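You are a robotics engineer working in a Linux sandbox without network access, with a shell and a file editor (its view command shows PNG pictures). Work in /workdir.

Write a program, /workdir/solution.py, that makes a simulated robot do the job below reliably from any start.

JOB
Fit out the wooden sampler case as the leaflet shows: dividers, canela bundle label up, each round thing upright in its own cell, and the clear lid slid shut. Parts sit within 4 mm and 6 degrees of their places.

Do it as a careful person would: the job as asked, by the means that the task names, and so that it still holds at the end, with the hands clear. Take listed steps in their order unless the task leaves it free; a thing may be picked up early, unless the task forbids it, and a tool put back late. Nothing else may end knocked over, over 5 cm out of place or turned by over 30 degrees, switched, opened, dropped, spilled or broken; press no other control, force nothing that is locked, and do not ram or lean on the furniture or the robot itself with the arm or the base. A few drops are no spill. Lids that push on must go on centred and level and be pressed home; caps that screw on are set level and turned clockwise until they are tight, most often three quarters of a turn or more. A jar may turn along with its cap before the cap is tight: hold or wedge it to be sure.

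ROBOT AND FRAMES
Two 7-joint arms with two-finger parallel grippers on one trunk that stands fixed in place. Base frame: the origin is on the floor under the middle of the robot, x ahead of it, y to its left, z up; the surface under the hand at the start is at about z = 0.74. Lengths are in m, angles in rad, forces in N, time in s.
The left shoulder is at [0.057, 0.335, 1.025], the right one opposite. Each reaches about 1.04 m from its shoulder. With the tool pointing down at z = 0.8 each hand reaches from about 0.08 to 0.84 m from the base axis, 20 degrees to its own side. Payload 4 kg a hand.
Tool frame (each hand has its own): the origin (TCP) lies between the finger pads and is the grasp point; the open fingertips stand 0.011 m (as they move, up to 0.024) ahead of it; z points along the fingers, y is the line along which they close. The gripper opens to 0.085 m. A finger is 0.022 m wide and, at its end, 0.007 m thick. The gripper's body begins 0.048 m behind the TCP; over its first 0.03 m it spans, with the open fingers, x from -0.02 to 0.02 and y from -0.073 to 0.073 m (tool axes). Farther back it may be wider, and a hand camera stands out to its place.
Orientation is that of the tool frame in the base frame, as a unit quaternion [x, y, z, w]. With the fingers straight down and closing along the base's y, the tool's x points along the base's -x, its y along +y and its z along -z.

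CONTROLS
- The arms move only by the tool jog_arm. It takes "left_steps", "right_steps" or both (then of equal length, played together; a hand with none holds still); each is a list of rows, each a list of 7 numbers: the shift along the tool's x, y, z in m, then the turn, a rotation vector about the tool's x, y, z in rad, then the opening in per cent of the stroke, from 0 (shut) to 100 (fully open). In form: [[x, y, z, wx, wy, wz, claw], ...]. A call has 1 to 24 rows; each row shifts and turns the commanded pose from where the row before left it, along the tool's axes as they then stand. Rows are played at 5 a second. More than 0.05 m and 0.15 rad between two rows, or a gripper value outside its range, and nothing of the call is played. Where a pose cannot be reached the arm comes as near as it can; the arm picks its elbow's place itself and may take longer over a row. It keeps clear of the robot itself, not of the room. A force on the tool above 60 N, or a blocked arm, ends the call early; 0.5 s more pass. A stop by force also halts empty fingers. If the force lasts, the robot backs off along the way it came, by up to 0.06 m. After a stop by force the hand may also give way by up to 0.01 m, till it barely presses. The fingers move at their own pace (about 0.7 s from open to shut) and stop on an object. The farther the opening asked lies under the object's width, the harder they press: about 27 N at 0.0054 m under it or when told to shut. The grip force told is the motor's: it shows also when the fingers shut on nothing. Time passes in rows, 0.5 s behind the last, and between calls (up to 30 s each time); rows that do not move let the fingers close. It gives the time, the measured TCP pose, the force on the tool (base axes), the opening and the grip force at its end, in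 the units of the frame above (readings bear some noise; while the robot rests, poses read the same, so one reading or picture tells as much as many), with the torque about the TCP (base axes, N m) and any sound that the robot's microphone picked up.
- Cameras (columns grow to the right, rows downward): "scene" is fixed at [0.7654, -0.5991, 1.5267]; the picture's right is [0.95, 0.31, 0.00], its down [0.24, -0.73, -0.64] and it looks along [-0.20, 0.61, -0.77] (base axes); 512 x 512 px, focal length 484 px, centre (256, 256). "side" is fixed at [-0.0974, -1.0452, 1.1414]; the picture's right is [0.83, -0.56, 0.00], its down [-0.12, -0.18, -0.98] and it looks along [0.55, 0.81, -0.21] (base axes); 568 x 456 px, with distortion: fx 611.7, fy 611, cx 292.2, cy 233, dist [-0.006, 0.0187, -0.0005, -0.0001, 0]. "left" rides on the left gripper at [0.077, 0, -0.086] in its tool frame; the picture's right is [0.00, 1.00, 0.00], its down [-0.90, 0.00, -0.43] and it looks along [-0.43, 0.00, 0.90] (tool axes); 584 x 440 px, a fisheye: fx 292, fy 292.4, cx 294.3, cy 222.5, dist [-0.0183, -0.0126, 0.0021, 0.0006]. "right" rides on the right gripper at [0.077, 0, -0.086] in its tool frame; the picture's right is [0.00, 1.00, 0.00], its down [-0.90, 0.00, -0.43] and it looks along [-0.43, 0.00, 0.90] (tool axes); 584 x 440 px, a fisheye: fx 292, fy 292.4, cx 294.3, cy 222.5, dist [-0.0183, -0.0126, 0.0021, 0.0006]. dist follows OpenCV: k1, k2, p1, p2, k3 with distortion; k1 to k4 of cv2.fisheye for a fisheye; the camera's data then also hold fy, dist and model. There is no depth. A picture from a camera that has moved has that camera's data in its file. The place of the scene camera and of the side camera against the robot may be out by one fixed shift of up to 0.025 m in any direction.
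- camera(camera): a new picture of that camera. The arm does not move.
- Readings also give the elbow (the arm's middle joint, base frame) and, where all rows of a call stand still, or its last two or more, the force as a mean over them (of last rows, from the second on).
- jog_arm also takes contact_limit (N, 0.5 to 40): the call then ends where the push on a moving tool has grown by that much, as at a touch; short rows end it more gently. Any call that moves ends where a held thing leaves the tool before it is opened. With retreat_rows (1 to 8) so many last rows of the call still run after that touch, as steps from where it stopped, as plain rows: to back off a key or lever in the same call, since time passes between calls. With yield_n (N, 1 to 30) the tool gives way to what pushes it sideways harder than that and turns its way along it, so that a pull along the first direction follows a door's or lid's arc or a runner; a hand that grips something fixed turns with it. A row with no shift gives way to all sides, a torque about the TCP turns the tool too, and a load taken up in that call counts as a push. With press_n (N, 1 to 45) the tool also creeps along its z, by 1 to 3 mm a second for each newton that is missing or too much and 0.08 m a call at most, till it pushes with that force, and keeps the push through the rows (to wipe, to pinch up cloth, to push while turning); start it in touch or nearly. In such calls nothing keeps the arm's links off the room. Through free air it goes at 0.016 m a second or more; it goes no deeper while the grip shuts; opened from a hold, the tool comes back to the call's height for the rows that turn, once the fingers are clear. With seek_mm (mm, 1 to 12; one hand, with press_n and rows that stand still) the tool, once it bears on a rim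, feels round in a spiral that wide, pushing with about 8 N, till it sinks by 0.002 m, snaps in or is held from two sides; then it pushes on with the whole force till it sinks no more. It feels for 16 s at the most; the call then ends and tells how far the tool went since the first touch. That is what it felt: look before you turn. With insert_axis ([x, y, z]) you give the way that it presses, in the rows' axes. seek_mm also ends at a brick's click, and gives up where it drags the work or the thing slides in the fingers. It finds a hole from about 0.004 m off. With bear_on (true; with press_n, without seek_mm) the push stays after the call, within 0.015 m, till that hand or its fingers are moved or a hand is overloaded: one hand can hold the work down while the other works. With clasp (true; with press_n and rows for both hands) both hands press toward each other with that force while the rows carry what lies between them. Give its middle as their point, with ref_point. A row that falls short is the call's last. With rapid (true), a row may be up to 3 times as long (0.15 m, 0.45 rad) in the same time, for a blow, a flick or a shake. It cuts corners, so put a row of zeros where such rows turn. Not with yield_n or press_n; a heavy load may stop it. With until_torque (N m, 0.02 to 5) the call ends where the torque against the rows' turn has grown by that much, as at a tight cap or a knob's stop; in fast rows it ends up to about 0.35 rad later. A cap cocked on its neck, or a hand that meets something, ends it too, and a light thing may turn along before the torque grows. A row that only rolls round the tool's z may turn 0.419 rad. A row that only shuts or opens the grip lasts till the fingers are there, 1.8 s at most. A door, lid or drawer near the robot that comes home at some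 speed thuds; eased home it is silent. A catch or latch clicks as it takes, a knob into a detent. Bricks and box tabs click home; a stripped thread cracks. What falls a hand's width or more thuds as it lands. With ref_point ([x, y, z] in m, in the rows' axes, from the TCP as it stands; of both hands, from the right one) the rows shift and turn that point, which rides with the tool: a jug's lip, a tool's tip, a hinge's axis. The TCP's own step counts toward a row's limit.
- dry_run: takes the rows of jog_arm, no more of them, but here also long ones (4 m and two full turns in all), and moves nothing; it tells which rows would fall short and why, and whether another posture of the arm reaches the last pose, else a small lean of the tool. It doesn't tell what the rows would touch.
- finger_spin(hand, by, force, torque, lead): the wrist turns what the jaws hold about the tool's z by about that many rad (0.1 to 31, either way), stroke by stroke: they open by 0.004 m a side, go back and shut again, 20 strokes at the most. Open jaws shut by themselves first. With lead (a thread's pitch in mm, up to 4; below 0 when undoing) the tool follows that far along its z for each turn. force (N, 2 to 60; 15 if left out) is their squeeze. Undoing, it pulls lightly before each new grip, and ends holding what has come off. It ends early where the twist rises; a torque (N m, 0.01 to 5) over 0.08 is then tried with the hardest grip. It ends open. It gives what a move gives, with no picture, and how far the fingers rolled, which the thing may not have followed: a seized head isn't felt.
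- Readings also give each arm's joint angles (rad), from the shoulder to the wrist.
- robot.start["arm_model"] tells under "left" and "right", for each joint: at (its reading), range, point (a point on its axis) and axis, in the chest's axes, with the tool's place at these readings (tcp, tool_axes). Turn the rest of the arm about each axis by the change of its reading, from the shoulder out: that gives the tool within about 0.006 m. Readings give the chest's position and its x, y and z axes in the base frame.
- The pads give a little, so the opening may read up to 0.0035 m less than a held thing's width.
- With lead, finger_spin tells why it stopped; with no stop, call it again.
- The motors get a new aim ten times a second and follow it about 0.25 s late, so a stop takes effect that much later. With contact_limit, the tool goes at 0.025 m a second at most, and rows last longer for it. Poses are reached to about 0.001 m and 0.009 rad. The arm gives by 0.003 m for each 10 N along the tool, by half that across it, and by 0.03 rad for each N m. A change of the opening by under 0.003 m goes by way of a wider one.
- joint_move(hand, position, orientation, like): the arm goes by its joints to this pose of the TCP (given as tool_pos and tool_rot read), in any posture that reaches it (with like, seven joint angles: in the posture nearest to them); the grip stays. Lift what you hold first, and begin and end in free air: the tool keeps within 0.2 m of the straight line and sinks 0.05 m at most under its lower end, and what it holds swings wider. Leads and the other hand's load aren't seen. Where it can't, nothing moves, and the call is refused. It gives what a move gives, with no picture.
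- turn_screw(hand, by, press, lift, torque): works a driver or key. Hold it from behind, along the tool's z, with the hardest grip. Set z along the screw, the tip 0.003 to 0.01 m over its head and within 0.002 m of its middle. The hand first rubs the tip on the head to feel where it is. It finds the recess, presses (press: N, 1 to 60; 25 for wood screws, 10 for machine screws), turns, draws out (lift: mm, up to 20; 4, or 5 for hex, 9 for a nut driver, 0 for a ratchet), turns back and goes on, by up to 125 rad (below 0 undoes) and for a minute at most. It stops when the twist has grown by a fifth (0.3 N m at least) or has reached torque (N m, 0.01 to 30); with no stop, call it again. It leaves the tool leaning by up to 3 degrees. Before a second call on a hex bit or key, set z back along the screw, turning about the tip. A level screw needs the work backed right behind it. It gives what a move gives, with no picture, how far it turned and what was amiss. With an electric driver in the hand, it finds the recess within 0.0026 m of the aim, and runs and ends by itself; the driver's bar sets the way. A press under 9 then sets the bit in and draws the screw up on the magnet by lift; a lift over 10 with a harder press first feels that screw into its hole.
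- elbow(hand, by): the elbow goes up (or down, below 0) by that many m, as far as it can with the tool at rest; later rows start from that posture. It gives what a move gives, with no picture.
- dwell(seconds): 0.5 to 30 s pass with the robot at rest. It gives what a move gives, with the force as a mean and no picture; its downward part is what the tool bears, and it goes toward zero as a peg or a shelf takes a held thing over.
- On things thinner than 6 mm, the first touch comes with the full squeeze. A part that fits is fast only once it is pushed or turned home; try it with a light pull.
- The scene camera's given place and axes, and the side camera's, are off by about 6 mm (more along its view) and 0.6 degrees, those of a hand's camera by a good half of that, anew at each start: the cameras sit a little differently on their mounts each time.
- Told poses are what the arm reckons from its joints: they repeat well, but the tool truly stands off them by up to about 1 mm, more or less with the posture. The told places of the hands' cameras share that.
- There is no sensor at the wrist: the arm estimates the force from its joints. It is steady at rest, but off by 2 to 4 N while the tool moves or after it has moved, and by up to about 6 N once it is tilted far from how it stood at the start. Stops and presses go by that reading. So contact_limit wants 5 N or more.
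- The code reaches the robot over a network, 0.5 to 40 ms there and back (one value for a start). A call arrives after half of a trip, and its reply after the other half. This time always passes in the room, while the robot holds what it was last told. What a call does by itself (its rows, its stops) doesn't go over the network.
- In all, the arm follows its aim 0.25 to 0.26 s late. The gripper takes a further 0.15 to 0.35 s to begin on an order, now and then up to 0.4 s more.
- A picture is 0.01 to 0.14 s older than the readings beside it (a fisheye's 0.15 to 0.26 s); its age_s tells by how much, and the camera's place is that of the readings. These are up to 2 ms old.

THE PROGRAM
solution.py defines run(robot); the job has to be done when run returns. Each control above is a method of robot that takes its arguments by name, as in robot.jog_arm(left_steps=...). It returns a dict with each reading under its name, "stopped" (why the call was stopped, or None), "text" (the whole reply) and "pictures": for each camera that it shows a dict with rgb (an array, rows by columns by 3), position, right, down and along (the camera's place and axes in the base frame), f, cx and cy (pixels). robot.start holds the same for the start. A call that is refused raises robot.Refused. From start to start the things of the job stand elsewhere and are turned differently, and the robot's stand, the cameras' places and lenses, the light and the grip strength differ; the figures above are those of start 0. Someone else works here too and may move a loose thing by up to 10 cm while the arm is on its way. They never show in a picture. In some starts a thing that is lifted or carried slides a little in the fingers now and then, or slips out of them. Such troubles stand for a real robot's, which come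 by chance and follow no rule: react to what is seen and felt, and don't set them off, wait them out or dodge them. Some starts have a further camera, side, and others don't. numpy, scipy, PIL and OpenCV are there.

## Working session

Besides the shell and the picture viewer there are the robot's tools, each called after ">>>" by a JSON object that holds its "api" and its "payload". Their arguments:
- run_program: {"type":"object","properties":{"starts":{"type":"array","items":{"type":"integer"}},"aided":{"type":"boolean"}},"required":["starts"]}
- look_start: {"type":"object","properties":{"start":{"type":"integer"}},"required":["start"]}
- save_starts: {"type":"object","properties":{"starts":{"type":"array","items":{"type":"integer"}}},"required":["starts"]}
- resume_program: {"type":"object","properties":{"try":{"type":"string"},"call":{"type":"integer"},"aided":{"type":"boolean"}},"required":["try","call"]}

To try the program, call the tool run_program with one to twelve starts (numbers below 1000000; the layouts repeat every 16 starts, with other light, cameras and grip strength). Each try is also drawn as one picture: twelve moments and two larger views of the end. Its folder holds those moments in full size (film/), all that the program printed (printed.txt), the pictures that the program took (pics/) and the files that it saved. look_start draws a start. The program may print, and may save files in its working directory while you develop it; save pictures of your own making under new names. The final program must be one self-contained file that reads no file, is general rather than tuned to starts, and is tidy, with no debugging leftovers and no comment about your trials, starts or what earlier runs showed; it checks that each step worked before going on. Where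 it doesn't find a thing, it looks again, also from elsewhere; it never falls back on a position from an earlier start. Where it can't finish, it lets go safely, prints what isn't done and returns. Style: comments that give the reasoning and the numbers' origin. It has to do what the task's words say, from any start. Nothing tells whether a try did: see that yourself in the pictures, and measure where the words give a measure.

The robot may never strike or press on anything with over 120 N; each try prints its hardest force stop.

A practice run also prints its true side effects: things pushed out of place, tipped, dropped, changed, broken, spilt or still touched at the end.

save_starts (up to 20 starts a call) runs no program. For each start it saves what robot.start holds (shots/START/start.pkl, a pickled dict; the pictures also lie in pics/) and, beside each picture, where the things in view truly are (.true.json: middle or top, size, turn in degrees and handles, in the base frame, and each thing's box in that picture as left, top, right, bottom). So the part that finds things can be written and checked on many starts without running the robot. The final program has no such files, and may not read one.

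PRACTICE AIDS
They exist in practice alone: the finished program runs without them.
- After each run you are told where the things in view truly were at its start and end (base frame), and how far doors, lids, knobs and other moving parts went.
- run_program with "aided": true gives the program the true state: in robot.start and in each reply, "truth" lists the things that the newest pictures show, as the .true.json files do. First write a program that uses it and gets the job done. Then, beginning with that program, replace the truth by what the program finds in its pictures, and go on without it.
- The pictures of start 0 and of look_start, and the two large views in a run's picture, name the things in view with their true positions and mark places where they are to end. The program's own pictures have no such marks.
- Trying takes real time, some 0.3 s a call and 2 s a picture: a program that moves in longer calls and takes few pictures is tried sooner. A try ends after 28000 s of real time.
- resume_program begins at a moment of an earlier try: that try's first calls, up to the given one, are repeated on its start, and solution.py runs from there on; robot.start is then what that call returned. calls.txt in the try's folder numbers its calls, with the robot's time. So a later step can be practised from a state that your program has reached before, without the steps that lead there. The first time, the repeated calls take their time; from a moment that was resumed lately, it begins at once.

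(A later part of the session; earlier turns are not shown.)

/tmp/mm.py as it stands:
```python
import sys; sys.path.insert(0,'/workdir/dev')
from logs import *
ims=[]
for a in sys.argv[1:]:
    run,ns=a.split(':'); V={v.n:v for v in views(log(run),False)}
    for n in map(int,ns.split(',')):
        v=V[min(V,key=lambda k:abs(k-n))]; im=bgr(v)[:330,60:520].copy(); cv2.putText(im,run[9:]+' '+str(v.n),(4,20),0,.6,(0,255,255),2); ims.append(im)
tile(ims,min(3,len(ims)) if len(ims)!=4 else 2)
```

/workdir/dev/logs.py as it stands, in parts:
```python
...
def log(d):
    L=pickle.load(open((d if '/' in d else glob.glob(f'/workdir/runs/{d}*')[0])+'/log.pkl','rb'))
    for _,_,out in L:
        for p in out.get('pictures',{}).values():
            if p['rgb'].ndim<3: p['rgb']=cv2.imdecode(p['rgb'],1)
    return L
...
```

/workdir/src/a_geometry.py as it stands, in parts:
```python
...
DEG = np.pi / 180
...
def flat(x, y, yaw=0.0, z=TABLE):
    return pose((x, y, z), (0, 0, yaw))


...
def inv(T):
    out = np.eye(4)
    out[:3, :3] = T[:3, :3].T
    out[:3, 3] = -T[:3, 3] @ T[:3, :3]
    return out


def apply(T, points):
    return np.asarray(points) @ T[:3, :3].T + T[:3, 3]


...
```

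>>> {"api": "run_program", "payload": {"starts": [240,242,245,249,252,254], "aided": true}}

```text
start 240: the program ran to its end; ended at 1851 s after 686 calls; force stops 0; side effects: none; picture: runs/035_start240/film.png
truly, at the start (base frame, m): wooden sampler case middle [0.62, 0.006, 0.768], turned 24.0 degrees; plain long divider middle [0.706, 0.334, 0.76], turned -83.0 degrees; slotted long divider middle [0.67, 0.33, 0.76], turned -83.0 degrees; short divider middle [0.634, 0.326, 0.76], turned -83.0 degrees; short divider middle [0.598, 0.322, 0.76], turned -83.0 degrees; copal resin tin middle [0.511, 0.448, 0.756], turned 83.0 degrees; mirra resin tin middle [0.421, 0.231, 0.756], turned -120.0 degrees; rosa resin tin middle [0.437, 0.092, 0.756], turned -15.0 degrees; champa cone tub middle [0.539, 0.172, 0.758], turned -95.0 degrees; clay cone burner middle [0.484, 0.339, 0.755], turned 93.0 degrees; pino cone tub middle [0.776, 0.377, 0.758], turned 115.0 degrees; canela bar bundle middle [0.761, -0.205, 0.757], turned -86.0 degrees; clear sliding lid middle [0.531, -0.276, 0.749], turned 123.0 degrees; divider holder middle [0.652, 0.328, 0.748], turned -83.0 degrees; leaflet middle [0.868, 0.087, 0.873], turned -88.0 degrees
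truly, at the end (base frame, m): wooden sampler case middle [0.619, 0.002, 0.768], turned 26.0 degrees; plain long divider middle [0.603, 0.036, 0.758], turned -154.0 degrees; slotted long divider middle [0.628, -0.016, 0.758], turned 26.0 degrees; short divider middle [0.599, -0.03, 0.758], turned 115.0 degrees; short divider middle [0.656, -0.002, 0.758], turned -64.0 degrees; copal resin tin middle [0.559, -0.016, 0.762], turned 52.0 degrees; mirra resin tin middle [0.615, 0.01, 0.762], turned -169.0 degrees; rosa resin tin middle [0.674, 0.037, 0.762], turned -2.0 degrees; champa cone tub middle [0.592, -0.064, 0.764], turned -158.0 degrees; clay cone burner middle [0.484, 0.339, 0.755], turned 93.0 degrees; pino cone tub middle [0.776, 0.377, 0.758], turned 115.0 degrees; canela bar bundle middle [0.594, 0.055, 0.763], turned 115.0 degrees; clear sliding lid middle [0.531, -0.276, 0.749], turned 123.0 degrees; rosa bar bundle middle [0.513, -0.687, 0.753], turned -90.0 degrees; pino bar bundle middle [0.513, -0.753, 0.753], turned -90.0 degrees; divider holder middle [0.652, 0.328, 0.748], turned -83.0 degrees
 0.] [25.  1. 12.]
    == plain long d off [ 0. -0.  0.] tilt 180 t 391
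Setback: the slotted long divider DROPPED 0. 207
  215 located  slotted long  err[  0.6   0.8   0.0] yaw   -0 tilt 0/0
Setback: the left short divider DROPPED 97. 251
  258 located  left short d  err[  0.7   0.8  -0.3] yaw    0 tilt 90/90
  pinch right w24 lean 0 spare 16 [0.02 1.   0.  ] [-26.   1.  12.]
Setback: the rosa tin DROPPED 12. 380
  388 located  rosa tin      err[ -0.5   0.2   0.5] yaw    4 tilt 0/0
Setback: the left arm fell short. 394
  402 located  rosa tin      err[ -1.1  -0.2   0.5] yaw  -29 tilt 0/0
Setback: the champa tub DROPPED 18. 416
  425 located  champa tub    err[  0.1   0.0   2.1] yaw   -1 tilt 90/90
  438 located  champa tub    err[ -0.4  -0.3   2.1] yaw   -0 tilt 90/90
  451 located  champa tub    err[ -0.0   0.0   1.1] yaw   -1 tilt 90/90
  466 located  champa tub    err[ -0.2  -0.1   2.1] yaw   -0 tilt 90/90
  480 located  champa tub    err[  0.3   0.5   1.7] yaw   -1 tilt 90/90
  pinch right w37 lean -12 spare 4 [ 0.82 -0.57  0.  ] [-12.   8.  18.]
Setback: the champa tub is not in the fingers. 485
Setback: the right arm stopped: stopped in row 4 (right hand): the held thing left the tool; the commanded pose is now the measured one. 486
  495 located  champa tub    err[ -0.1  -0.1   0.5] yaw   -1 tilt 90/90
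  513 located  champa tub    err[ -0.1  -0.2   1.1] yaw   -1 tilt 90/90
  527 located  champa tub    err[ -0.3  -0.1   1.3] yaw   -1 tilt 90/90
  541 located  champa tub    err[ -0.2  -0.2   1.1] yaw   -1 tilt 90/90
  557 located  champa tub    err[ -0.1  -0.2   2.1] yaw    0 tilt 90/90
  573 located  champa tub    err[  0.1  -0.0   1.4] yaw   -0 tilt 90/90
  587 located  champa tub    err[ -0.3  -0.3   2.3] yaw   -2 tilt 90/90
  603 located  champa tub    err[ -0.2  -0.3   1.6] yaw   -1 tilt 90/90
  pinch right w36 lean -12 spare 8 [-0.5   0.87 -0.  ] [ 2. -4. 19.]
Setback: the champa tub is not in the fingers. 609
  620 located  champa tub    err[ -0.0   0.1   1.6] yaw   -2 tilt 90/90
  pinch right w36 lean 0 spare 4 [ 1. -0. -0.] [-5.  0. 19.]
Setback: the champa tub is not in the fingers. 626
  636 located  champa tub    err[ -0.3  -0.2   2.0] yaw   -0 tilt 90/90
  650 located  champa tub    err[ -0.0  -0.1   1.7] yaw   -2 tilt 90/90
  666 located  champa tub    err[ -0.2  -0.0   1.7] yaw    0 tilt 90/90
  680 located  champa tub    err[  0.3   0.4   1.1] yaw    0 tilt 90/90
Not in place: champa tub, clay burner, pino tub, lid.
calls 687 t 1851.4

start 242: the program ran to its end; ended at 1558 s after 729 calls; force stops 0; side effects: none; picture: runs/035_start242/film.png
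truly, at the start (base frame, m): wooden sampler case middle [0.678, 0.021, 0.768], turned -92.0 degrees; plain long divider middle [0.661, 0.25, 0.76], turned -69.0 degrees; slotted long divider middle [0.627, 0.237, 0.76], turned -69.0 degrees; short divider middle [0.594, 0.224, 0.76], turned -69.0 degrees; short divider middle [0.56, 0.211, 0.76], turned -69.0 degrees; copal resin tin middle [0.576, 0.417, 0.756], turned -32.0 degrees; mirra resin tin middle [0.469, 0.344, 0.756], turned 23.0 degrees; rosa resin tin middle [0.461, 0.031, 0.756], turned 15.0 degrees; champa cone tub middle [0.484, 0.141, 0.758], turned -29.0 degrees; clay cone burner middle [0.484, 0.253, 0.755], turned 1.0 degrees; pino cone tub middle [0.546, 0.063, 0.758], turned 75.0 degrees; canela bar bundle middle [0.762, -0.295, 0.757], turned 118.0 degrees; clear sliding lid middle [0.492, -0.206, 0.749], turned -179.0 degrees; divider holder middle [0.61, 0.23, 0.748], turned -69.0 degrees
truly, at the end (base frame, m): wooden sampler case middle [0.603, 0.017, 0.768], turned -93.0 degrees; plain long divider middle [0.64, 0.015, 0.758], turned -93.0 degrees; slotted long divider middle [0.583, 0.018, 0.758], turned 87.0 degrees; short divider middle [0.584, 0.049, 0.758], turned -3.0 degrees; short divider middle [0.581, -0.014, 0.758], turned 177.0 degrees; copal resin tin middle [0.614, 0.08, 0.762], turned -100.0 degrees; mirra resin tin middle [0.61, 0.016, 0.762], turned 24.0 degrees; rosa resin tin middle [0.61, -0.045, 0.762], turned 83.0 degrees; champa cone tub middle [0.558, 0.08, 0.764], turned -51.0 degrees; clay cone burner middle [0.553, 0.02, 0.761], turned 52.0 degrees; pino cone tub middle [0.553, -0.043, 0.764], turned -84.0 degrees; canela bar bundle middle [0.663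, 0.013, 0.763], turned 177.0 degrees; clear sliding lid middle [0.599, 0.017, 0.795], turned -93.0 degrees; rosa bar bundle middle [0.513, -0.737, 0.753], turned -90.0 degrees; divider holder middle [0.61, 0.23, 0.748], turned -69.0 degrees; pino bar bundle middle [0.513, -0.803, 0.753], turned -90.0 degrees
case [[0.85, 0.94], [0.77, 0.98]]
canela bundle 9.9 site [  0.6    0.02 -92.26]
Setback: the canela bundle DROPPED 104. 71
   78 located  canela bundl  err[ -1.2  -0.5   0.1] yaw   -1 tilt 0/1
Setback: the plain long divider DROPPED 29. 116
  123 located  plain long d  err[ 47.9  -0.1   1.0] yaw   -0 tilt 6/5
  pinch left w4 lean 0 spare 16 [-0.08  0.   -1.  ] [-26.   0.   1.]
Setback: the plain long divider does not go down. 165
Setback: the plain long divider is nowhere to be seen. 200
  209 located  plain long d  err[  0.3  -4.6   1.4] yaw    3 tilt 27/33
  pinch right w4 lean 0 spare 16 [-0.78  0.   -0.63] [25.  0. 12.]
Setback: the slotted long divider DROPPED 71. 257
  264 located  slotted long  err[ -0.3   0.1   0.5] yaw   -0 tilt 25/25
  pinch left w4 lean 0 spare 16 [-0.4   0.   -0.92] [-27.   0.   7.]
Setback: the slotted long divider has slipped out. 269
  276 located  slotted long  err[  0.2  -0.5   0.7] yaw   -0 tilt 26/25
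  pinch right w4 lean 0 spare 16 [ 0.41  0.   -0.91] [27.  0.  8.]
Setback: the right short divider DROPPED 102. 359
  366 located  right short   err[  1.0  -0.6  -0.5] yaw    1 tilt 87/89
  pinch right w24 lean 12 spare 16 [-0.16  0.99  0.  ] [24.  1. 12.]
Setback: the rosa tin DROPPED 69. 465
  473 located  rosa tin      err[ -0.0   0.4   1.7] yaw   -2 tilt 90/90
  486 located  rosa tin      err[  0.1   0.9  -1.5] yaw   -1 tilt 90/90
  pinch right w33 lean 0 spare 8 [-1.   -0.01  0.  ] [ 6.  0. 16.]
  508 located  rosa tin      err[  0.1  -0.3   1.4] yaw   -0 tilt 90/90
  pinch right w38 lean 0 spare 16 [-0.84 -0.22 -0.5 ] [-4. -1. 16.]
Setback: the clay burner DROPPED 20. 569
  578 located  clay burner   err[ -0.3   0.8   2.3] yaw    0 tilt 90/90
  pinch right w30 lean 0 spare 16 [-0.89 -0.46  0.  ] [ 6.  3. 15.]
  601 located  clay burner   err[  0.1   0.2   0.4] yaw    0 tilt 90/90
  pinch right w40 lean 0 spare 16 [ 0.61 -0.61 -0.5 ] [ 2. -2. 15.]
Setback: the lid DROPPED 50. 662
  669 located  lid           err[  0.2   0.9  -2.4] yaw   -1 tilt 4/4
  pinch right w15 lean 0 spare 16 [-0.07  0.   -1.  ] [25.  0.  6.]
The case is fitted out and shut.
calls 730 t 1558.3

start 245: the program ran to its end; ended at 1414 s after 552 calls; force stops 0; side effects: none; picture: runs/035_start245/film.png
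truly, at the start (base frame, m): wooden sampler case middle [0.56, -0.024, 0.768], turned -95.0 degrees; plain long divider middle [0.598, 0.299, 0.76], turned -84.0 degrees; slotted long divider middle [0.562, 0.295, 0.76], turned -84.0 degrees; short divider middle [0.526, 0.291, 0.76], turned -84.0 degrees; short divider middle [0.49, 0.288, 0.76], turned -84.0 degrees; copal resin tin middle [0.393, 0.234, 0.756], turned 37.0 degrees; mirra resin tin middle [0.507, 0.141, 0.756], turned -139.0 degrees; rosa resin tin middle [0.423, -0.021, 0.756], turned 84.0 degrees; champa cone tub middle [0.347, 0.018, 0.758], turned 3.0 degrees; clay cone burner middle [0.598, 0.442, 0.755], turned 121.0 degrees; pino cone tub middle [0.382, 0.108, 0.758], turned 160.0 degrees; canela bar bundle middle [0.704, -0.278, 0.757], turned 105.0 degrees; clear sliding lid middle [0.403, -0.303, 0.749], turned 41.0 degrees; divider holder middle [0.544, 0.293, 0.748], turned -84.0 degrees; leaflet middle [0.784, 0.013, 0.873], turned -90.0 degrees
truly, at the end (base frame, m): wooden sampler case middle [0.562, -0.026, 0.768], turned -95.0 degrees; plain long divider middle [0.599, -0.029, 0.758], turned -95.0 degrees; slotted long divider middle [0.541, -0.024, 0.758], turned 85.0 degrees; short divider middle [0.608, 0.116, 0.742], turned -6.0 degrees; short divider middle [0.49, 0.288, 0.76], turned -84.0 degrees; copal resin tin middle [0.393, 0.234, 0.756], turned 37.0 degrees; mirra resin tin middle [0.507, 0.141, 0.756], turned -139.0 degrees; rosa resin tin middle [0.423, -0.021, 0.756], turned 84.0 degrees; champa cone tub middle [0.347, 0.018, 0.758], turned 3.0 degrees; clay cone burner middle [0.598, 0.442, 0.755], turned 121.0 degrees; pino cone tub middle [0.382, 0.108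, 0.758], turned 160.0 degrees; canela bar bundle middle [0.62, -0.03, 0.763], turned -5.0 degrees; clear sliding lid middle [0.403, -0.303, 0.749], turned 41.0 degrees; divider holder middle [0.543, 0.293, 0.748], turned -84.0 degrees; rosa bar bundle middle [0.413, -0.737, 0.753], turned -90.0 degrees; pino bar bundle middle [0.413, -0.803, 0.753], turned -90.0 degrees
case [[0.82, 0.99], [0.81, 0.99]]
Setback: the canela bundle DROPPED 20. 44
   52 located  canela bundl  err[ -2.5   0.5   0.6] yaw   20 tilt 90/90
  pinch left w34 lean 0 spare 16 [ 0. -1.  0.] [-25.  -3.  17.]
Setback: the plain long divider DROPPED 98. 123
  131 located  plain long d  err[ -0.2  -0.5  -0.5] yaw    0 tilt 27/27
  pinch left w4 lean 0 spare 16 [ 0.45 -0.   -0.89] [-23.  -0.   8.]
Setback: the slotted long divider DROPPED 16. 179
  187 located  slotted long  err[  0.9   0.0  -0.0] yaw   -0 tilt 90/90
  pinch left w24 lean 0 spare 16 [ 0. -1.  0.] [-25.  -2.  12.]
Setback: the left short divider DROPPED 85. 250
  286 located  left short d  err[  4.8   7.3  13.0] yaw    3 tilt 0/38
  pinch left w4 lean 0 spare 8 [ 0.08  0.   -1.  ] [25.  0. 18.]
Setback: the left short divider is not in the fingers. 290
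  299 located  left short d  err[ -0.0  -0.4   0.0] yaw    0 tilt 0/0
  315 located  left short d  err[  0.2   0.0   0.7] yaw   -1 tilt 90/90
  331 located  left short d  err[ -0.8  -4.0  -2.4] yaw   -1 tilt 90/115
  348 located  left short d  err[ -0.5  -0.0  -0.4] yaw   -1 tilt 90/90
  362 located  left short d  err[  0.1  -0.0   0.5] yaw   -1 tilt 90/90
  377 located  left short d  err[  0.5  -0.0  -0.2] yaw   -1 tilt 90/90
  392 located  left short d  err[  0.4  -0.0   0.3] yaw   -1 tilt 90/90
  406 located  left short d  err[  0.5   0.0  -0.2] yaw   -0 tilt 90/90
  421 located  left short d  err[  0.2  -0.0   0.0] yaw   -1 tilt 90/90
  435 located  left short d  err[  0.3  -0.0   0.5] yaw   -0 tilt 90/90
  449 located  left short d  err[ -0.4   0.0  -0.1] yaw   -1 tilt 90/90
  463 located  left short d  err[  0.1   0.0   0.3] yaw   -0 tilt 90/90
  476 located  left short d  err[  0.6  -0.0   0.1] yaw   -0 tilt 90/90
  490 located  left short d  err[  0.6  -0.0   0.5] yaw   -0 tilt 90/90
  504 located  left short d  err[ -0.4   0.0   0.0] yaw   -1 tilt 90/90
  519 located  left short d  err[ -0.5  -0.0   0.4] yaw   -0 tilt 90/90
  533 located  left short d  err[ -0.5   0.0   0.1] yaw   -0 tilt 90/90
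  546 located  left short d  err[  0.9  -0.0   0.6] yaw   -0 tilt 90/90
Not in place: left short divider, right short divider, copal tin, mirra tin, rosa tin, champa tub, clay burner, pino tub, lid.
calls 553 t 1413.6

start 249: the program ran to its end; ended at 1258 s after 582 calls; force stops 0; side effects: none; picture: runs/035_start249/film.png
truly, at the start (base frame, m): wooden sampler case middle [0.593, 0.042, 0.768], turned -100.0 degrees; plain long divider middle [0.666, 0.302, 0.76], turned -102.0 degrees; slotted long divider middle [0.631, 0.309, 0.76], turned -102.0 degrees; short divider middle [0.596, 0.317, 0.76], turned -102.0 degrees; short divider middle [0.561, 0.324, 0.76], turned -102.0 degrees; copal resin tin middle [0.517, 0.484, 0.756], turned -166.0 degrees; mirra resin tin middle [0.479, 0.217, 0.756], turned -107.0 degrees; rosa resin tin middle [0.436, 0.126, 0.756], turned -94.0 degrees; champa cone tub middle [0.462, 0.358, 0.758], turned -9.0 degrees; clay cone burner middle [0.609, 0.443, 0.755], turned 77.0 degrees; pino cone tub middle [0.415, 0.013, 0.758], turned 172.0 degrees; canela bar bundle middle [0.677, -0.314, 0.757], turned 67.0 degrees; clear sliding lid middle [0.474, -0.217, 0.749], turned -99.0 degrees; divider holder middle [0.613, 0.313, 0.748], turned -102.0 degrees; leaflet middle [0.816, 0.04, 0.873], turned -89.0 degrees
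truly, at the end (base frame, m): wooden sampler case middle [0.589, 0.04, 0.768], turned -100.0 degrees; plain long divider middle [0.626, 0.033, 0.758], turned -100.0 degrees; slotted long divider middle [0.57, 0.043, 0.758], turned -100.0 degrees; short divider middle [0.575, 0.074, 0.758], turned 170.0 degrees; short divider middle [0.564, 0.012, 0.758], turned 170.0 degrees; copal resin tin middle [0.608, 0.1, 0.762], turned 129.0 degrees; mirra resin tin middle [0.598, 0.038, 0.762], turned 100.0 degrees; rosa resin tin middle [0.588, -0.025, 0.762], turned -127.0 degrees; champa cone tub middle [0.553, 0.109, 0.764], turned -172.0 degrees; clay cone burner middle [0.54, 0.048, 0.761], turned 30.0 degrees; pino cone tub middle [0.531, -0.014, 0.764], turned 106.0 degrees; canela bar bundle middle [0.646, 0.03, 0.763], turned 170.0 degrees; clear sliding lid middle [0.585, 0.04, 0.795], turned -100.0 degrees; rosa bar bundle middle [0.463, -0.687, 0.753], turned -90.0 degrees; pino bar bundle middle [0.463, -0.753, 0.753], turned -90.0 degrees; divider holder middle [0.614, 0.313, 0.748], turned -102.0 degrees
case [[0.78, 0.99], [0.77, 0.95]]
Setback: the canela bundle DROPPED 79. 42
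Setback: the canela bundle is nowhere to be seen. 76
   84 located  canela bundl  err[-10.5  -1.5   1.1] yaw    0 tilt 0/3
  pinch right w29 lean 0 spare 16 [ 0.04  0.   -1.  ] [25.  0. 11.]
Setback: the plain long divider DROPPED 11. 137
  145 located  plain long d  err[ -0.9  -0.0   0.6] yaw   -0 tilt 5/4
  pinch left w4 lean 0 spare 16 [ 0.07 -0.   -1.  ] [-24.  -0.   1.]
Setback: the slotted long divider DROPPED 108. 197
  204 located  slotted long  err[  0.1   0.8   0.2] yaw   -1 tilt 83/84
  pinch left w24 lean 0 spare 16 [ 0.09 -1.    0.  ] [-26.  -1.  12.]
Setback: the left short divider DROPPED 20. 264
  271 located  left short d  err[ -0.7  -0.7   0.4] yaw    0 tilt 3/3
  pinch left w4 lean 0 spare 16 [-0.04  0.   -1.  ] [25.  0.  6.]
Setback: the mirra tin DROPPED 98. 353
  361 located  mirra tin     err[  0.0   0.1  -0.1] yaw   -1 tilt 90/90
  pinch left w33 lean 0 spare 8 [-0.99 -0.13  0.  ] [15.  2. 16.]
  383 located  mirra tin     err[ -0.1   0.4  -0.2] yaw   -1 tilt 90/90
  pinch left w38 lean 0 spare 16 [-0.84 -0.22 -0.5 ] [-4. -1. 17.]
Setback: the rosa tin DROPPED 9. 430
  438 located  rosa tin      err[  0.4   0.3   0.5] yaw  -35 tilt 0/0
Setback: the champa tub DROPPED 103. 455
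  463 located  champa tub    err[  0.1  -0.6   0.5] yaw    5 tilt 0/0
Setback: the clay burner DROPPED 0. 494
  503 located  clay burner   err[ -0.6  -0.4   0.0] yaw  -17 tilt 0/0
Setback: the pino tub DROPPED 70. 514
  523 located  pino tub      err[  0.2  -0.1   0.5] yaw    1 tilt 0/0
The case is fitted out and shut.
calls 583 t 1258.4

start 252: the program ran to its end; ended at 1114 s after 573 calls; force stops 0; side effects: none; picture: runs/035_start252/film.png
truly, at the start (base frame, m): wooden sampler case middle [0.613, -0.014, 0.768], turned 93.0 degrees; plain long divider middle [0.643, 0.303, 0.76], turned -89.0 degrees; slotted long divider middle [0.607, 0.302, 0.76], turned -89.0 degrees; short divider middle [0.571, 0.302, 0.76], turned -89.0 degrees; short divider middle [0.535, 0.302, 0.76], turned -89.0 degrees; copal resin tin middle [0.435, 0.315, 0.756], turned -47.0 degrees; mirra resin tin middle [0.523, 0.405, 0.756], turned 116.0 degrees; rosa resin tin middle [0.423, -0.008, 0.756], turned -33.0 degrees; champa cone tub middle [0.606, 0.158, 0.758], turned -71.0 degrees; clay cone burner middle [0.499, 0.188, 0.755], turned 15.0 degrees; pino cone tub middle [0.357, 0.107, 0.758], turned -45.0 degrees; canela bar bundle middle [0.653, -0.304, 0.757], turned -17.0 degrees; clear sliding lid middle [0.481, -0.32, 0.749], turned -70.0 degrees; divider holder middle [0.589, 0.302, 0.748], turned -89.0 degrees
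truly, at the end (base frame, m): wooden sampler case middle [0.554, 0.036, 0.768], turned 34.0 degrees; plain long divider middle [0.533, 0.066, 0.758], turned -146.0 degrees; slotted long divider middle [0.565, 0.019, 0.758], turned -146.0 degrees; short divider middle [0.539, 0.002, 0.758], turned -56.0 degrees; short divider middle [0.592, 0.036, 0.758], turned -56.0 degrees; copal resin tin middle [0.497, 0.008, 0.762], turned -29.0 degrees; mirra resin tin middle [0.549, 0.044, 0.762], turned 83.0 degrees; rosa resin tin middle [0.602, 0.077, 0.762], turned 18.0 degrees; champa cone tub middle [0.53, -0.039, 0.764], turned 147.0 degrees; clay cone burner middle [0.581, -0.005, 0.761], turned -3.0 degrees; pino cone tub middle [0.634, 0.03, 0.764], turned -80.0 degrees; canela bar bundle middle [0.522, 0.084, 0.763], turned -56.0 degrees; clear sliding lid middle [0.557, 0.032, 0.795], turned 34.0 degrees; rosa bar bundle middle [0.463, -0.737, 0.753], turned -90.0 degrees; divider holder middle [0.589, 0.302, 0.748], turned -89.0 degrees; pino bar bundle middle [0.463, -0.803, 0.753], turned -90.0 degrees
case [[0.99, 0.72], [0.96, 0.72]]
Setback: the plain long divider DROPPED 84. 70
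   77 located  plain long d  err[ -0.2   0.4   0.1] yaw    1 tilt 98/81
  pinch right w24 lean 0 spare 16 [-0.06 -1.    0.  ] [-25.  -1.  12.]
    == plain long d off [ 0.1 -0.1  0. ] tilt 180 t 265
Setback: the right short divider DROPPED 31. 188
  196 located  right short   err[  0.5   0.1  -0.0] yaw   -1 tilt 0/1
  pinch left w4 lean 0 spare 16 [-0.02  0.   -1.  ] [-25.   0.   1.]
lid inf site [ 0.55  0.03 33.53]
Setback: the copal tin DROPPED 89. 321
  330 located  copal tin     err[ -0.1   0.2  -0.0] yaw   -0 tilt 90/90
  pinch left w38 lean 0 spare 16 [-0.43 -0.75 -0.5 ] [-2. -4. 17.]
Setback: the champa tub DROPPED 51. 413
  421 located  champa tub    err[ -0.9   0.6   0.7] yaw   31 tilt 0/2
  pinch right w36 lean 0 spare 16 [-0.   -0.03 -1.  ] [-0. -0. 14.]
Setback: the lid DROPPED 50. 506
  515 located  lid           err[  0.1   0.8  -0.7] yaw   -1 tilt 4/4
  pinch right w15 lean 0 spare 16 [ 0.07 -0.   -1.  ] [-25.  -0.   6.]
The case is fitted out and shut.
calls 574 t 1113.8

start 254: the program ran to its end; ended at 1077 s after 538 calls; force stops 0; side effects: none; picture: runs/035_start254/film.png
truly, at the start (base frame, m): wooden sampler case middle [0.564, 0.063, 0.768], turned -179.0 degrees; plain long divider middle [0.631, 0.255, 0.76], turned -111.0 degrees; slotted long divider middle [0.597, 0.268, 0.76], turned -111.0 degrees; short divider middle [0.564, 0.28, 0.76], turned -111.0 degrees; short divider middle [0.53, 0.293, 0.76], turned -111.0 degrees; copal resin tin middle [0.454, 0.208, 0.756], turned -129.0 degrees; mirra resin tin middle [0.415, 0.078, 0.756], turned 79.0 degrees; rosa resin tin middle [0.426, 0.296, 0.756], turned -50.0 degrees; champa cone tub middle [0.336, 0.356, 0.758], turned -168.0 degrees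; clay cone burner middle [0.355, 0.12, 0.755], turned -179.0 degrees; pino cone tub middle [0.494, -0.079, 0.758], turned -130.0 degrees; canela bar bundle middle [0.584, -0.232, 0.757], turned 173.0 degrees; clear sliding lid middle [0.405, -0.236, 0.749], turned 179.0 degrees; divider holder middle [0.58, 0.274, 0.748], turned -111.0 degrees; leaflet middle [0.784, 0.013, 0.873], turned -90.0 degrees
truly, at the end (base frame, m): wooden sampler case middle [0.565, 0.067, 0.768], turned -180.0 degrees; plain long divider middle [0.566, 0.03, 0.758], turned -180.0 degrees; slotted long divider middle [0.565, 0.087, 0.758], turned -180.0 degrees; short divider middle [0.597, 0.087, 0.758], turned 90.0 degrees; short divider middle [0.534, 0.087, 0.758], turned 91.0 degrees; copal resin tin middle [0.628, 0.058, 0.762], turned -57.0 degrees; mirra resin tin middle [0.566, 0.057, 0.762], turned 52.0 degrees; rosa resin tin middle [0.502, 0.058, 0.762], turned -76.0 degrees; champa cone tub middle [0.628, 0.115, 0.764], turned 62.0 degrees; clay cone burner middle [0.565, 0.116, 0.761], turned 152.0 degrees; pino cone tub middle [0.501, 0.115, 0.764], turned -61.0 degrees; canela bar bundle middle [0.565, 0.008, 0.763], turned 90.0 degrees; clear sliding lid middle [0.565, 0.071, 0.795], turned -180.0 degrees; rosa bar bundle middle [0.413, -0.737, 0.753], turned -90.0 degrees; divider holder middle [0.58, 0.274, 0.748], turned -111.0 degrees; pino bar bundle middle [0.413, -0.803, 0.753], turned -90.0 degrees
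case [[0.84, 0.99], [0.86, 0.97]]
Setback: the canela bundle DROPPED 85. 43
   50 located  canela bundl  err[  3.0  -0.3  -0.3] yaw   -0 tilt 15/14
  pinch right w29 lean 0 spare 16 [ 0.24 -0.   -0.97] [-49.  -0.  12.]
Setback: the slotted long divider DROPPED 6. 128
  136 located  slotted long  err[  0.0   0.6   0.0] yaw    0 tilt 0/0
Setback: the left short divider has slipped out. 166
  174 located  left short d  err[  0.5  -0.0   0.8] yaw   -0 tilt 90/90
  pinch left w24 lean 0 spare 4 [0. 1. 0.] [-25.   1.  12.]
  194 located  left short d  err[ -0.5  -0.0   0.8] yaw   -0 tilt 90/90
  pinch left w24 lean 0 spare 16 [-0.  1.  0.] [-25.   1.  12.]
Setback: no free way for the left arm. 201
  217 located  left short d  err[ -0.5   0.0   0.2] yaw   -0 tilt 90/90
  pinch left w24 lean 0 spare 16 [-0. -1.  0.] [25. -2. 12.]
Setback: the right short divider DROPPED 46. 282
  290 located  right short   err[  0.8   1.0   0.3] yaw   -0 tilt 82/84
  pinch left w24 lean 0 spare 16 [ 0. -1.  0.] [25. -1. 12.]
Setback: the copal tin DROPPED 31. 353
  361 located  copal tin     err[  0.7   0.8   1.2] yaw  -20 tilt 0/2
  pinch left w38 lean 0 spare 16 [-0.01 -0.02 -1.  ] [-0. -0. 10.]
Setback: the pino tub DROPPED 7. 481
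  490 located  pino tub      err[  0.2   0.1   0.5] yaw   25 tilt 0/0
The case is fitted out and shut.
calls 539 t 1076.8
```

```bash
cd /workdir/dev; python3 - <<'E'
from logs import *
for run,name,a in (('035_start245','short divider',250),('035_start240','champa cone tub',414)):
    L=log(run); last=None; print(run)
    for i,(n,kw,r) in enumerate(L):
        if i<a: continue
        tr=r.get('truth') or []
        c=[t for t in tr if 'case' in t['name']]
        ts=[t for t in tr if t['name']==name and t['centre'][1]<.25]
        if ts and c:
            t=ts[0]; C=flat(*c[0]['centre'][:2],c[0]['yaw']*DEG); p=apply(inv(C),t['centre'])*1e3
            cur=np.r_[p,t['yaw']-c[0]['yaw'],t['tilt']]
            if last is None or np.abs(cur-last).max()>2: print(' ',i,np.round(cur).astype(int)); last=cur
E
sed -n 213,361p ../src/e_plan.py; python3 /tmp/mm.py 035_start245:284,297,313,346,375,544 035_start240:423,478,678
```

```text
035_start245
  250 [-109  -24   12   84    0]
  304 [-115  -12    2   88   90]
  319 [-120   -7    2   89   90]
  336 [-137   29    2   89   90]
  352 [-145   35    2   89   90]
  367 [-148   33    2   89   90]
  381 [-145   33    2   89   90]
  396 [-148   33    2   89   90]
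  412 [-145   33    2   89   90]
  426 [-149   31    2   89   90]
  439 [-145   32    2   89   90]
  453 [-147   33    2   89   90]
  467 [-145   32    2   89   90]
  480 [-149   34    2   89   90]
  495 [-146   33    2   89   90]
  509 [-149   32    2   89   90]
  523 [-146   33    2   89   90]
  537 [-149   32    2   89   90]
  550 [-147   35    2   89   90]
035_start240
  414 [ -59  -47   24 -182   90]
  442 [ -57  -47   24 -182   90]
  454 [ -60  -47   24 -182   90]
  455 [ -56  -47   24 -182   90]
  456 [ -58  -47   24 -182   90]
  471 [ -63  -46   24 -182   90]
  484 [ -64  -57   24 -180   90]
  485 [ -62  -57   24 -179   90]
  517 [ -61  -54   24 -180   90]
  531 [ -58  -54   24 -180   90]
  532 [ -60  -54   24 -180   90]
  563 [ -58  -52   24 -180   90]
  564 [ -64  -52   24 -180   90]
  577 [ -62  -51   24 -180   90]
  592 [ -58  -51   24 -180   90]
  593 [ -54  -51   24 -180   90]
  625 [ -54  -51   24 -183   90]
  656 [ -54  -48   24 -184   90]
def rests(part, grip, width, give=1 * MM):
    """(quarter turns from upright, resting pose) for each way that a hand with this grip can set the part down."""
    found = []
    for quarters, up in enumerate((UP, unit(-grip[:3, 2] * (not part.period, 1, 0)), -UP)):
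        rest = resting(part, up)
        tool = lifted(rest @ grip, TABLE)
        if up.any() and tool[2, 2] < -np.cos(62 * DEG) and off_table(lifted(tool, give), width):
            found.append((quarters, rest))
    return found


def brink(room, x):
    """How far x lies within the strip along the table's near edge from which a dropped part may tumble off."""
    return max(0, room.area[0] + 0.17 - x)


def free_spot(arm, path=()):
    """The nearest pose on the mat for what the arm holds, clear of all else and of the case's path."""
    room, part, grip = arm.room, arm.load, inv(arm.grasp)
    ways = rests(part, grip, arm.width, give=4 * MM) or [(0, resting(part, UP))]
    # Best is plenty of room, also for the grip that turns it further; the last resort is any way up.
    wishes = [(*ways[0], 28 * MM, 1), (*ways[0], 12 * MM, 4), *((0, rest, 12 * MM, 4) for _, rest in ways)]
    spots = sorted(itertools.product(np.arange(*room.area[:2], 0.025), np.arange(*room.area[2:], 0.025),
                                     np.arange(-5, 7) * 30 * DEG),
                   key=lambda spot: np.linalg.norm(spot[:2] - part.centre[:2]) + 0.1 * abs(spot[2])
                   + 2 * brink(room, spot[0]))
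    for (quarters, rest, gap, ease), (x, y, turn) in itertools.product(wishes, spots):
        spot = flat(x, y, yaw_of(part.pose @ inv(rest)) + turn) @ rest
        skin, tools = apply(spot, part.shape.skin), [spot @ grip]
        if quarters and part.period:
            # Whether it can change hands next depends on the camera's side, so both must be open.
            tools.append(tools[0] @ pose(turn=np.pi * UP))
        elif quarters == 1:
            # It will be stood up next, by a hand that leans over its top end.
            tools.append(hand_pose(apply(spot, part.shape.middle), np.arctan2(spot[1, 2], spot[0, 2]), -45 * DEG)
                         @ pose((0, 0, -0.02)))
        if (outside(skin, room.area).max() < -gap and all(arm.strain(lifted(T, 0.06)) < ease for T in tools)
                and room.clearance(skin, part) > gap and swept([room.case.pose, *path], skin) > gap + 12 * MM
                and all(burden(arm, lifted(T, 5 * MM), arm.width + SPARE, part) < ease + 0.5
                        and arm.posture(T) is not None for T in tools)):
            if arm.route(lifted(tools[0], 25 * MM), arm.opening) is not None:
                return spot
            arm.missed.append(tools[0])
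    raise Setback(f'no free place for the {part.name}')


def pinches(part):
    """(drawback, tool in the part's frame, width) for each way to pinch a part as it lies."""
    body, up = part.body, part.pose[2, :3]
    size = np.ptp(body.skin, axis=0)
    sides = [(np.array([-np.sin(a), np.cos(a), 0]), part.hold.width)
             for a in np.radians(range(0, 360, 180 if part.period else 15))]
    ends = [] if part.period > np.pi else [(UP, size[2]), (-UP, size[2])]
    shifts = [x for x in np.array([25, -25, 0, 50, -50, 75, -75]) * MM if abs(x) < size[0] / 2 - 8 * MM]
    for (closing, width), shift in itertools.product(sides + ends, shifts):
        if abs(closing @ up) > 0.8:
            continue
        down, middle = unit(closing * (closing @ up) - up), body.middle + (shift, 0, 0)
        top = body.depth(middle, -down)
        # Across a round side, the pads hold down to 7 mm above its widest line.
        least = top - 7 * MM if not part.period and not closing[2] and abs(down[2]) < 0.7 else 0
        for depth, tilt in itertools.product(np.array([23, 18, 13, 9, 6, 3.5]) * MM,
                                             np.radians([0, 15, -15, 30, -30, 45, -45, 57, -57])):
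            grip = frame(closing, pose(turn=closing * tilt)[:3, :3] @ down, middle + (depth - top) * down, width)
            for quarters, _ in rests(part, grip, width)[:1] if least < depth < 2 * top else ():
                slant, off_centre = abs(tilt) + abs(closing @ up), abs(abs(shift) - 25 * MM)
                yield 6 * quarters + 15 * MM / (depth - least) + 2 * slant + 20 * off_centre, grip, width


def can_pass(arm, grip):
    """With both cameras away from the robot, the part's top must not face away from the other hand."""
    return grip[2, 1] * np.sign(arm.shoulder[1]) > -0.5


def best_pinch(room, part, failed):
    """(arm, tool in the part's frame, width, lean, spare) of the best pinch for which there is room, or None."""
    best, limit = None, np.inf
    for drawback, grip, width in sorted(pinches(part), key=lambda pinch: pinch[0]):
        if drawback > limit:
            break
        for lean, spare in itertools.product(np.radians([0, 12, -12]), np.array([16, 8, 4]) * MM):
            T, extra = leaning(part.pose @ grip, lean, width), drawback + 10 * abs(lean) + 12 * MM / spare
            if extra > limit or not off_table(T, width + spare) or any(
                    np.all(np.abs(twist_of(inv(T) @ other)) < np.repeat([8 * MM, 20 * DEG], 3)) for other in failed):
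                continue
            way_in = np.concatenate([apply(T @ pose((0, 0, -back)), fingers(width + spare).skin)
                                     for back in (0, 0.02, 0.04)])
            # A finger that comes down beyond a divider would close on that too.
            closing = np.concatenate([apply(T, fingers(width + u * spare).skin) for u in (0, 0.5)])
            if room.clearance(way_in) > 0.3 * MM and room.clearance(closing, part) > 0.3 * MM:
                for arm in room.arms:
                    cost = (extra + burden(arm, T, width + spare, part)
                            + 6 * bool(part.period and not can_pass(arm, grip)))
                    if cost < limit and arm.posture(T) is not None:
                        best, limit = (arm, grip, width, lean, spare), cost
    return best


def best_meeting(giver):
    """(the part's pose, the taker's tool in its frame, width) for handing a long part over, or None."""
    room, part, taker, grip = giver.room, giver.load, giver.other, inv(giver.grasp)
    size = np.ptp(part.body.skin, axis=0)
    # The taker comes at right angles, and 50 mm farther along, since the hands are 40 mm thick.
    across, approach = np.round(unit(grip[:3, 2] * (0, 1, 1))), -np.round(grip[:3, 1]) * np.sign(giver.shoulder[1])
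    held = apply(grip, (0, 0, fingertip(giver.width)))[0]
    extent, width = np.abs(approach) @ size, np.abs(across) @ size
    tips = (part.body.middle + (held - np.copysign(50 * MM, held), 0, 0)
            + approach * (min(part.hold.depth, extent) - extent / 2))
    take = frame(across * np.sign(np.cross(across, approach) @ grip[:3, 0]), approach, tips, width)
    options = []
    for lean, x, y, yaw in itertools.product(np.radians([45, 30, 60]), (0.12, 0.2), (-0.1, 0, 0.1),
                                             np.radians([0, -30, 30])):
        rest = resting(part, -np.cos(lean) * across - np.sin(lean) * approach)
        T = flat(room.area[0] + x, y, yaw - yaw_of(rest @ grip), TABLE + 0.085) @ rest
        options.append((giver.strain(T @ grip) + taker.strain(T @ take) + abs(lean - np.pi / 4) + abs(yaw)
                        + 30 * brink(room, T[0, 3]), T))
    for cost, T in sorted(options, key=lambda option: option[0]):
        tools = [(arm, T @ tool @ pose((0, 0, -back)))
                 for back in (0, STANDOFF) for arm, tool in ((giver, grip), (taker, take))]
        if cost < np.inf and all(room.clearance(apply(tool, WRIST.skin), part) > 20 * MM for _, tool in tools):
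            postures = [arm.posture(tool) for arm, tool in tools]
            if all(joints is not None for joints in postures):
                forearms = [arm.links(joints)[:6] for (arm, _), joints in zip(tools, postures)]
                if np.linalg.norm(np.r_[forearms[0], forearms[2]][:, None] - np.r_[forearms[1], forearms[3]],
                                  axis=2).min() > 0.25:
                    return T, take, width
    return None


def best_rake(room, part):
    """(point on a part's top, level shift) that gives the hand most room around it, with nothing in the way."""
    skin = apply(part.pose, part.body.skin)
    now = min(room.clearance(skin + 2 * MM * UP, part), 0)
    shifts = [length * MM * np.array([np.cos(a), np.sin(a), 0]) for length in (5, 10, 16, 25, 40)
              for a in yaw_of(part.pose) + np.radians(range(0, 360, 30))]
    shifts = [s for s in shifts
              if all(room.clearance(skin + 2 * MM * UP + u * s, part) > now - 1 * MM for u in (0.25, 0.5, 1))]
    # What matters is the distance to things as high as the part; room at one end of it is a gain too.
    crown = skin * (1, 1, 0) + (skin[:, 2].max() - 2 * MM) * UP
    sections = np.array_split(crown[part.body.skin[:, 0].argsort()], 4 if part.period else 1)
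    shifts.sort(key=lambda s: -sum(room.clearance(section + s, part) for section in sections))
    size = np.ptp(part.body.skin, axis=0) * bool(part.period)
    points = [part.top(size * (x, 0, z)) for x in (0, 0.35, -0.35) for z in (0, 0.25, -0.25)]
    for shift in shifts[:12]:
        ends = np.array([0 * shift, shift]) + 8 * MM * UP
        point = max(points, key=lambda point: min(room.clearance(point + ends, part), 20 * MM))
        if best_touch(room, part, point, shift):
            return point, shift
    raise Setback(f'no hand can get at the {part.name}', lost=part)
```

View /tmp/m.png

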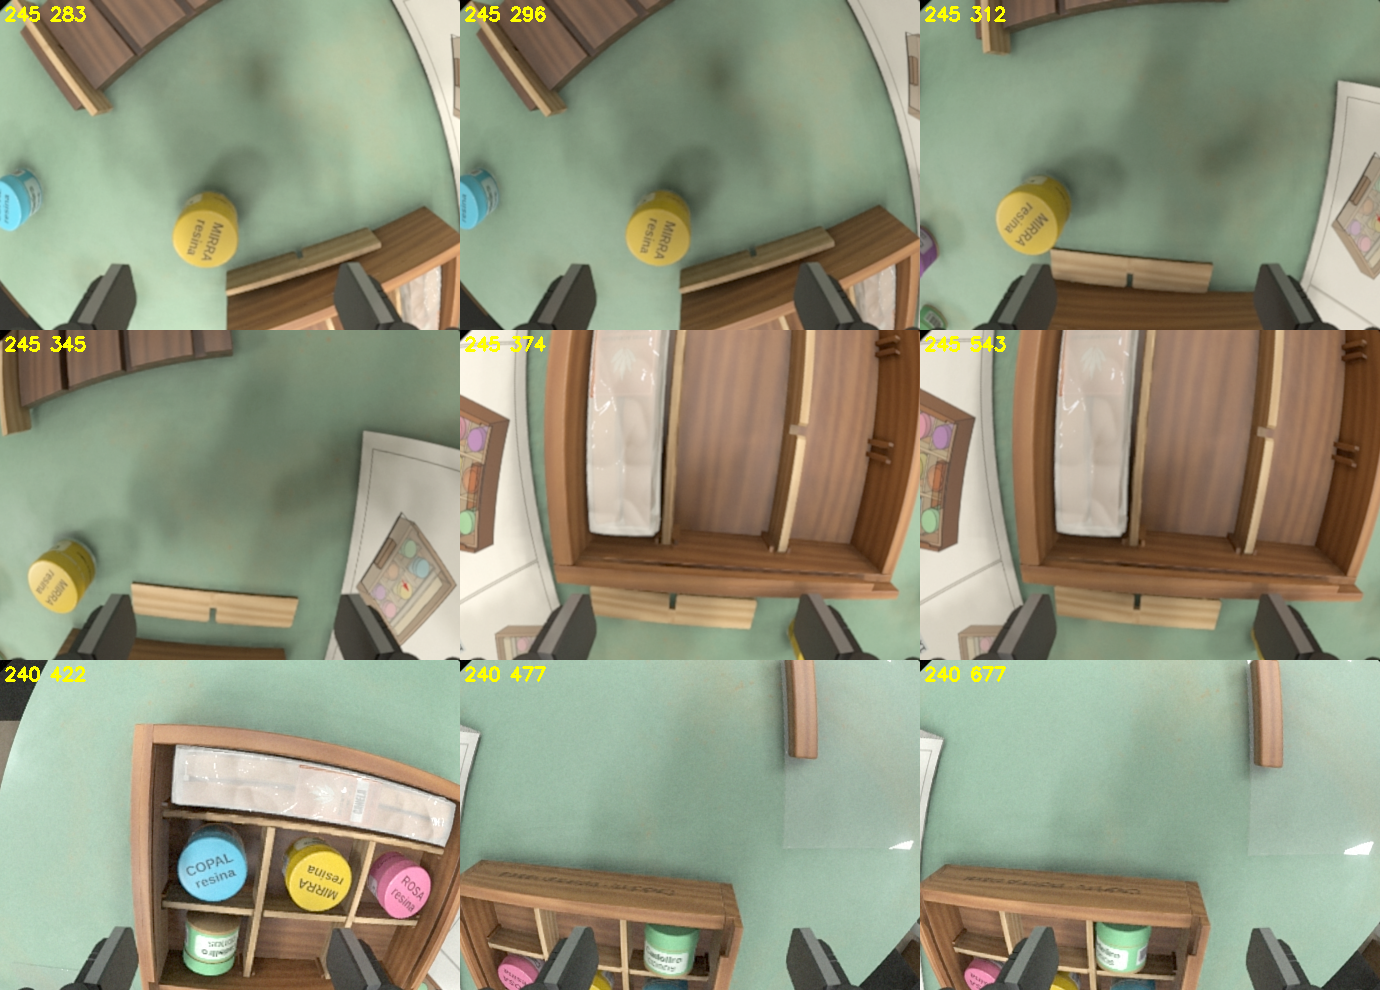

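```bash
cd /workdir/dev; cat calls.py | head -30; python3 calls.py 035_start240 481 487; python3 calls.py 035_start240 604 610;  python3 calls.py 035_start240 621 627; grep -n "def fingers" -B3 -A32 ../src/*.py | cut -d- -f3- | cut -c1-130
```

```text
"""calls.py RUN from to : readings of the moving arm"""
from logs import *
L=log(sys.argv[1]); a,b=map(int,sys.argv[2:4]); h='left'; name=sys.argv[4] if len(sys.argv)>4 else None
for i in range(a,min(b+1,len(L))):
    n,kw,r=L[i]
    if n=='jog_arm': h='left' if 'left_steps' in kw else 'right'
    if n=='joint_move': h=kw['hand']
    if n=='camera':
        print(i,'camera',kw['camera'],[(t['centre'],t['yaw'],t['tilt']) for t in r.get('truth') or [] if name and name in t['name']]); continue
    T=pose(r[h+'_tool_pos'],Rot.from_quat(r[h+'_tool_rot']).as_rotvec()); rows=np.array(kw.get(h+'_steps',[[0]*7]))
    if name=='J': print(i,n[:3],h[0],len(rows),np.round((T[:3,3]-(0,0,TABLE))*1e3),'az%.0f'%(azimuth_of(T)/DEG),np.round(T[:2,2],2),np.round(r[h+'_joint angles'],2),np.round(r[h+'_elbow'],2),(r['stopped'] or '')[:60]); continue
    print(i,n[:3],h[0],len(rows),'t%.1f'%r['t'],np.round((T[:3,3]-(0,0,TABLE))*1e3,1),'az%.2f'%(azimuth_of(T)/DEG),np.round(T[:2,2]/DEG,2),'F',np.round(r[h+'_ft_force'],1),'w%.1f'%(r[h+'_opening']*1e3),'cmd',np.round(rows[:,:3].sum(0)*1e3,1),(r['stopped'] or '')[:70], r['text'][r['text'].find('sound'):][:60] if 'sound' in r['text'] else '')
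481 jog r 18 t1103.6 [574.7 -50.3 103.5] az21.56 [  4.62 -10.84] F [-0.7  1.9  0.5] w41.6 cmd [-24.7   9.5  -6.1]  
482 jog r 3 t1104.7 [574.6 -50.4 104.5] az21.56 [  4.62 -10.84] F [-0.8  1.8  0.1] w41.6 cmd [ 0.   0.3 -1.3]  
483 jog r 18 t1108.8 [578.1 -58.8  60.4] az21.56 [  4.62 -10.84] F [-0.4  1.6  0.6] w41.6 cmd [ 0.4  0.  44.7]  
484 jog r 1 t1110.7 [578.3 -56.   64.1] az21.67 [  4.81 -10.57] F [-1.4  3.2  6. ] w0.0 cmd [0. 0. 0.]  
485 jog r 7 t1111.9 [579.6 -59.7  73.8] az21.56 [  4.73 -10.82] F [-1.4  1.5  1.3] w0.0 cmd [  0.    5.9 -27.6] stopped in row 4 (right hand): the held thing left the tool; the comma 
486 jog r 6 t1113.7 [579.1 -60.   89.9] az21.56 [  4.62 -10.84] F [-0.9  1.3  0.5] w0.0 cmd [  0.1   3.4 -16.2]  
487 jog r 8 t1115.8 [ 513.  -101.9  193.2] az30.02 [0.11 0.03] F [-0.6  1.2  0.9] w85.2 cmd [ -77.1   24.4 -101.3]  
604 jog r 24 t1558.4 [590.1 -73.9  99.1] az107.84 [5.38 1.75] F [-1.   1.2  0.8] w44.0 cmd [ -1.8 -29.4  -4.8]  
605 jog r 5 t1560.0 [588.8 -72.2  95.3] az115.04 [5.35 2.43] F [-0.3  0.8  0.3] w44.0 cmd [ 2.  -0.5  3.2]  
606 jog r 3 t1561.1 [588.8 -72.1  96.7] az115.04 [5.35 2.43] F [0.1 0.9 0.1] w44.0 cmd [-0.   0.1 -1.4]  
607 jog r 18 t1565.2 [593.1 -69.9  52.3] az115.04 [5.35 2.43] F [-0.9  0.7  0.3] w44.0 cmd [-0.1  0.2 45. ]  
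608 jog r 1 t1566.8 [593.3 -69.8  52.3] az115.04 [5.41 2.53] F [-1.   0.9  2.3] w32.0 cmd [0. 0. 0.]  
609 jog r 1 t1568.3 [593.3 -69.8  52.3] az115.04 [5.41 2.53] F [-1.5  0.6  0.5] w36.8 cmd [0. 0. 0.]  
610 jog r 7 t1570.2 [593.7 -70.   89.3] az115.04 [5.41 2.53] F [-0.2  0.2  1.2] w36.8 cmd [ -0.    3.9 -36.8]  
621 jog r 8 t1615.5 [586.9 -73.9  96.1] az-67.28 [6.5  2.95] F [-0.2  0.6  1. ] w39.6 cmd [-43.5  -0.9   1.1]  
622 jog r 3 t1616.6 [586.9 -72.3  96.1] az-67.28 [6.5  2.95] F [-0.1  0.5  0.9] w39.6 cmd [-0.8 -0.3  0. ]  
623 jog r 3 t1617.8 [587.4 -73.3  96.4] az-67.28 [6.5  2.95] F [-0.2  0.5  0.8] w39.6 cmd [ 0.7  0.3 -0. ]  
624 jog r 18 t1621.9 [591.5 -71.1  51.5] az-67.28 [6.5  2.95] F [-0.4  0.4  1.7] w39.6 cmd [-0.3  0.1 45. ]  
625 jog r 1 t1623.2 [591.8 -71.2  52. ] az-67.28 [6.56 3.05] F [0.2 0.9 2.1] w32.0 cmd [0. 0. 0.]  
626 jog r 1 t1624.5 [591.6 -71.1  52. ] az-67.44 [6.63 2.72] F [0.  0.5 0.7] w37.2 cmd [0. 0. 0.]  
627 jog r 7 t1626.5 [591.8 -71.4  90.5] az-67.44 [6.69 2.82] F [-0.3  1.2  0.8] w37.2 cmd [ -0.   -4.8 -38. ]  
    return Shape(prisms, step=5)


../src/c_arm.py:29:def fingers(opening):
    return finger_shape(int(round(np.clip(opening, 0, STROKE) / MM)))


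# What lies behind the fingers: wrist, wrist joint, plug box, camera and camera bracket.
WRIST = Shape([drum(45, -265, -95, 12), drum(62, -350, -265, 12), box(-64, 0, -25, 25, -125, -82),
               box(0, 103, -24, 24, -135, -76), box(0, 92, -46, 46, -165, -135)], step=25)
# The open pads as the camera sees them; two boxes stand in for their rounded tips.
OPEN_PADS = Shape([box(-half, half, s * 42.75, s * 49.6, -26, tip)
                   for s in (-1, 1) for half, tip in ((11, 7.5), (8, 10.8))], step=1.2,
                  trusted=lambda p: (p[:, 2] > 7.4) | ((np.abs(p[:, 1]) < 43) & (p[:, 2] > -22)))


def hand_pose(position, azimuth, tilt=0.0):
    """Fingers down, the camera on the side `azimuth`; a tilt above 0 leans the tips toward that side."""
    return pose(position, azimuth * UP) @ np.diag([1., -1., -1., 1.]) @ pose(turn=(0, tilt, 0))


def azimuth_of(T):
    """The camera's side once the tool is swung straight down by the shortest way."""
    return np.arctan2(T[1, 0] + T[0, 1], T[0, 0] - T[1, 1])


class Setback(Exception):
    """A step did not go as planned; the job looks again, first for what is lost, and tries anew."""

    def __init__(self, message, lost=None):
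        super().__init__(message)
        if lost:
            lost.lost, lost.fitted = True, False


class Chain:
```

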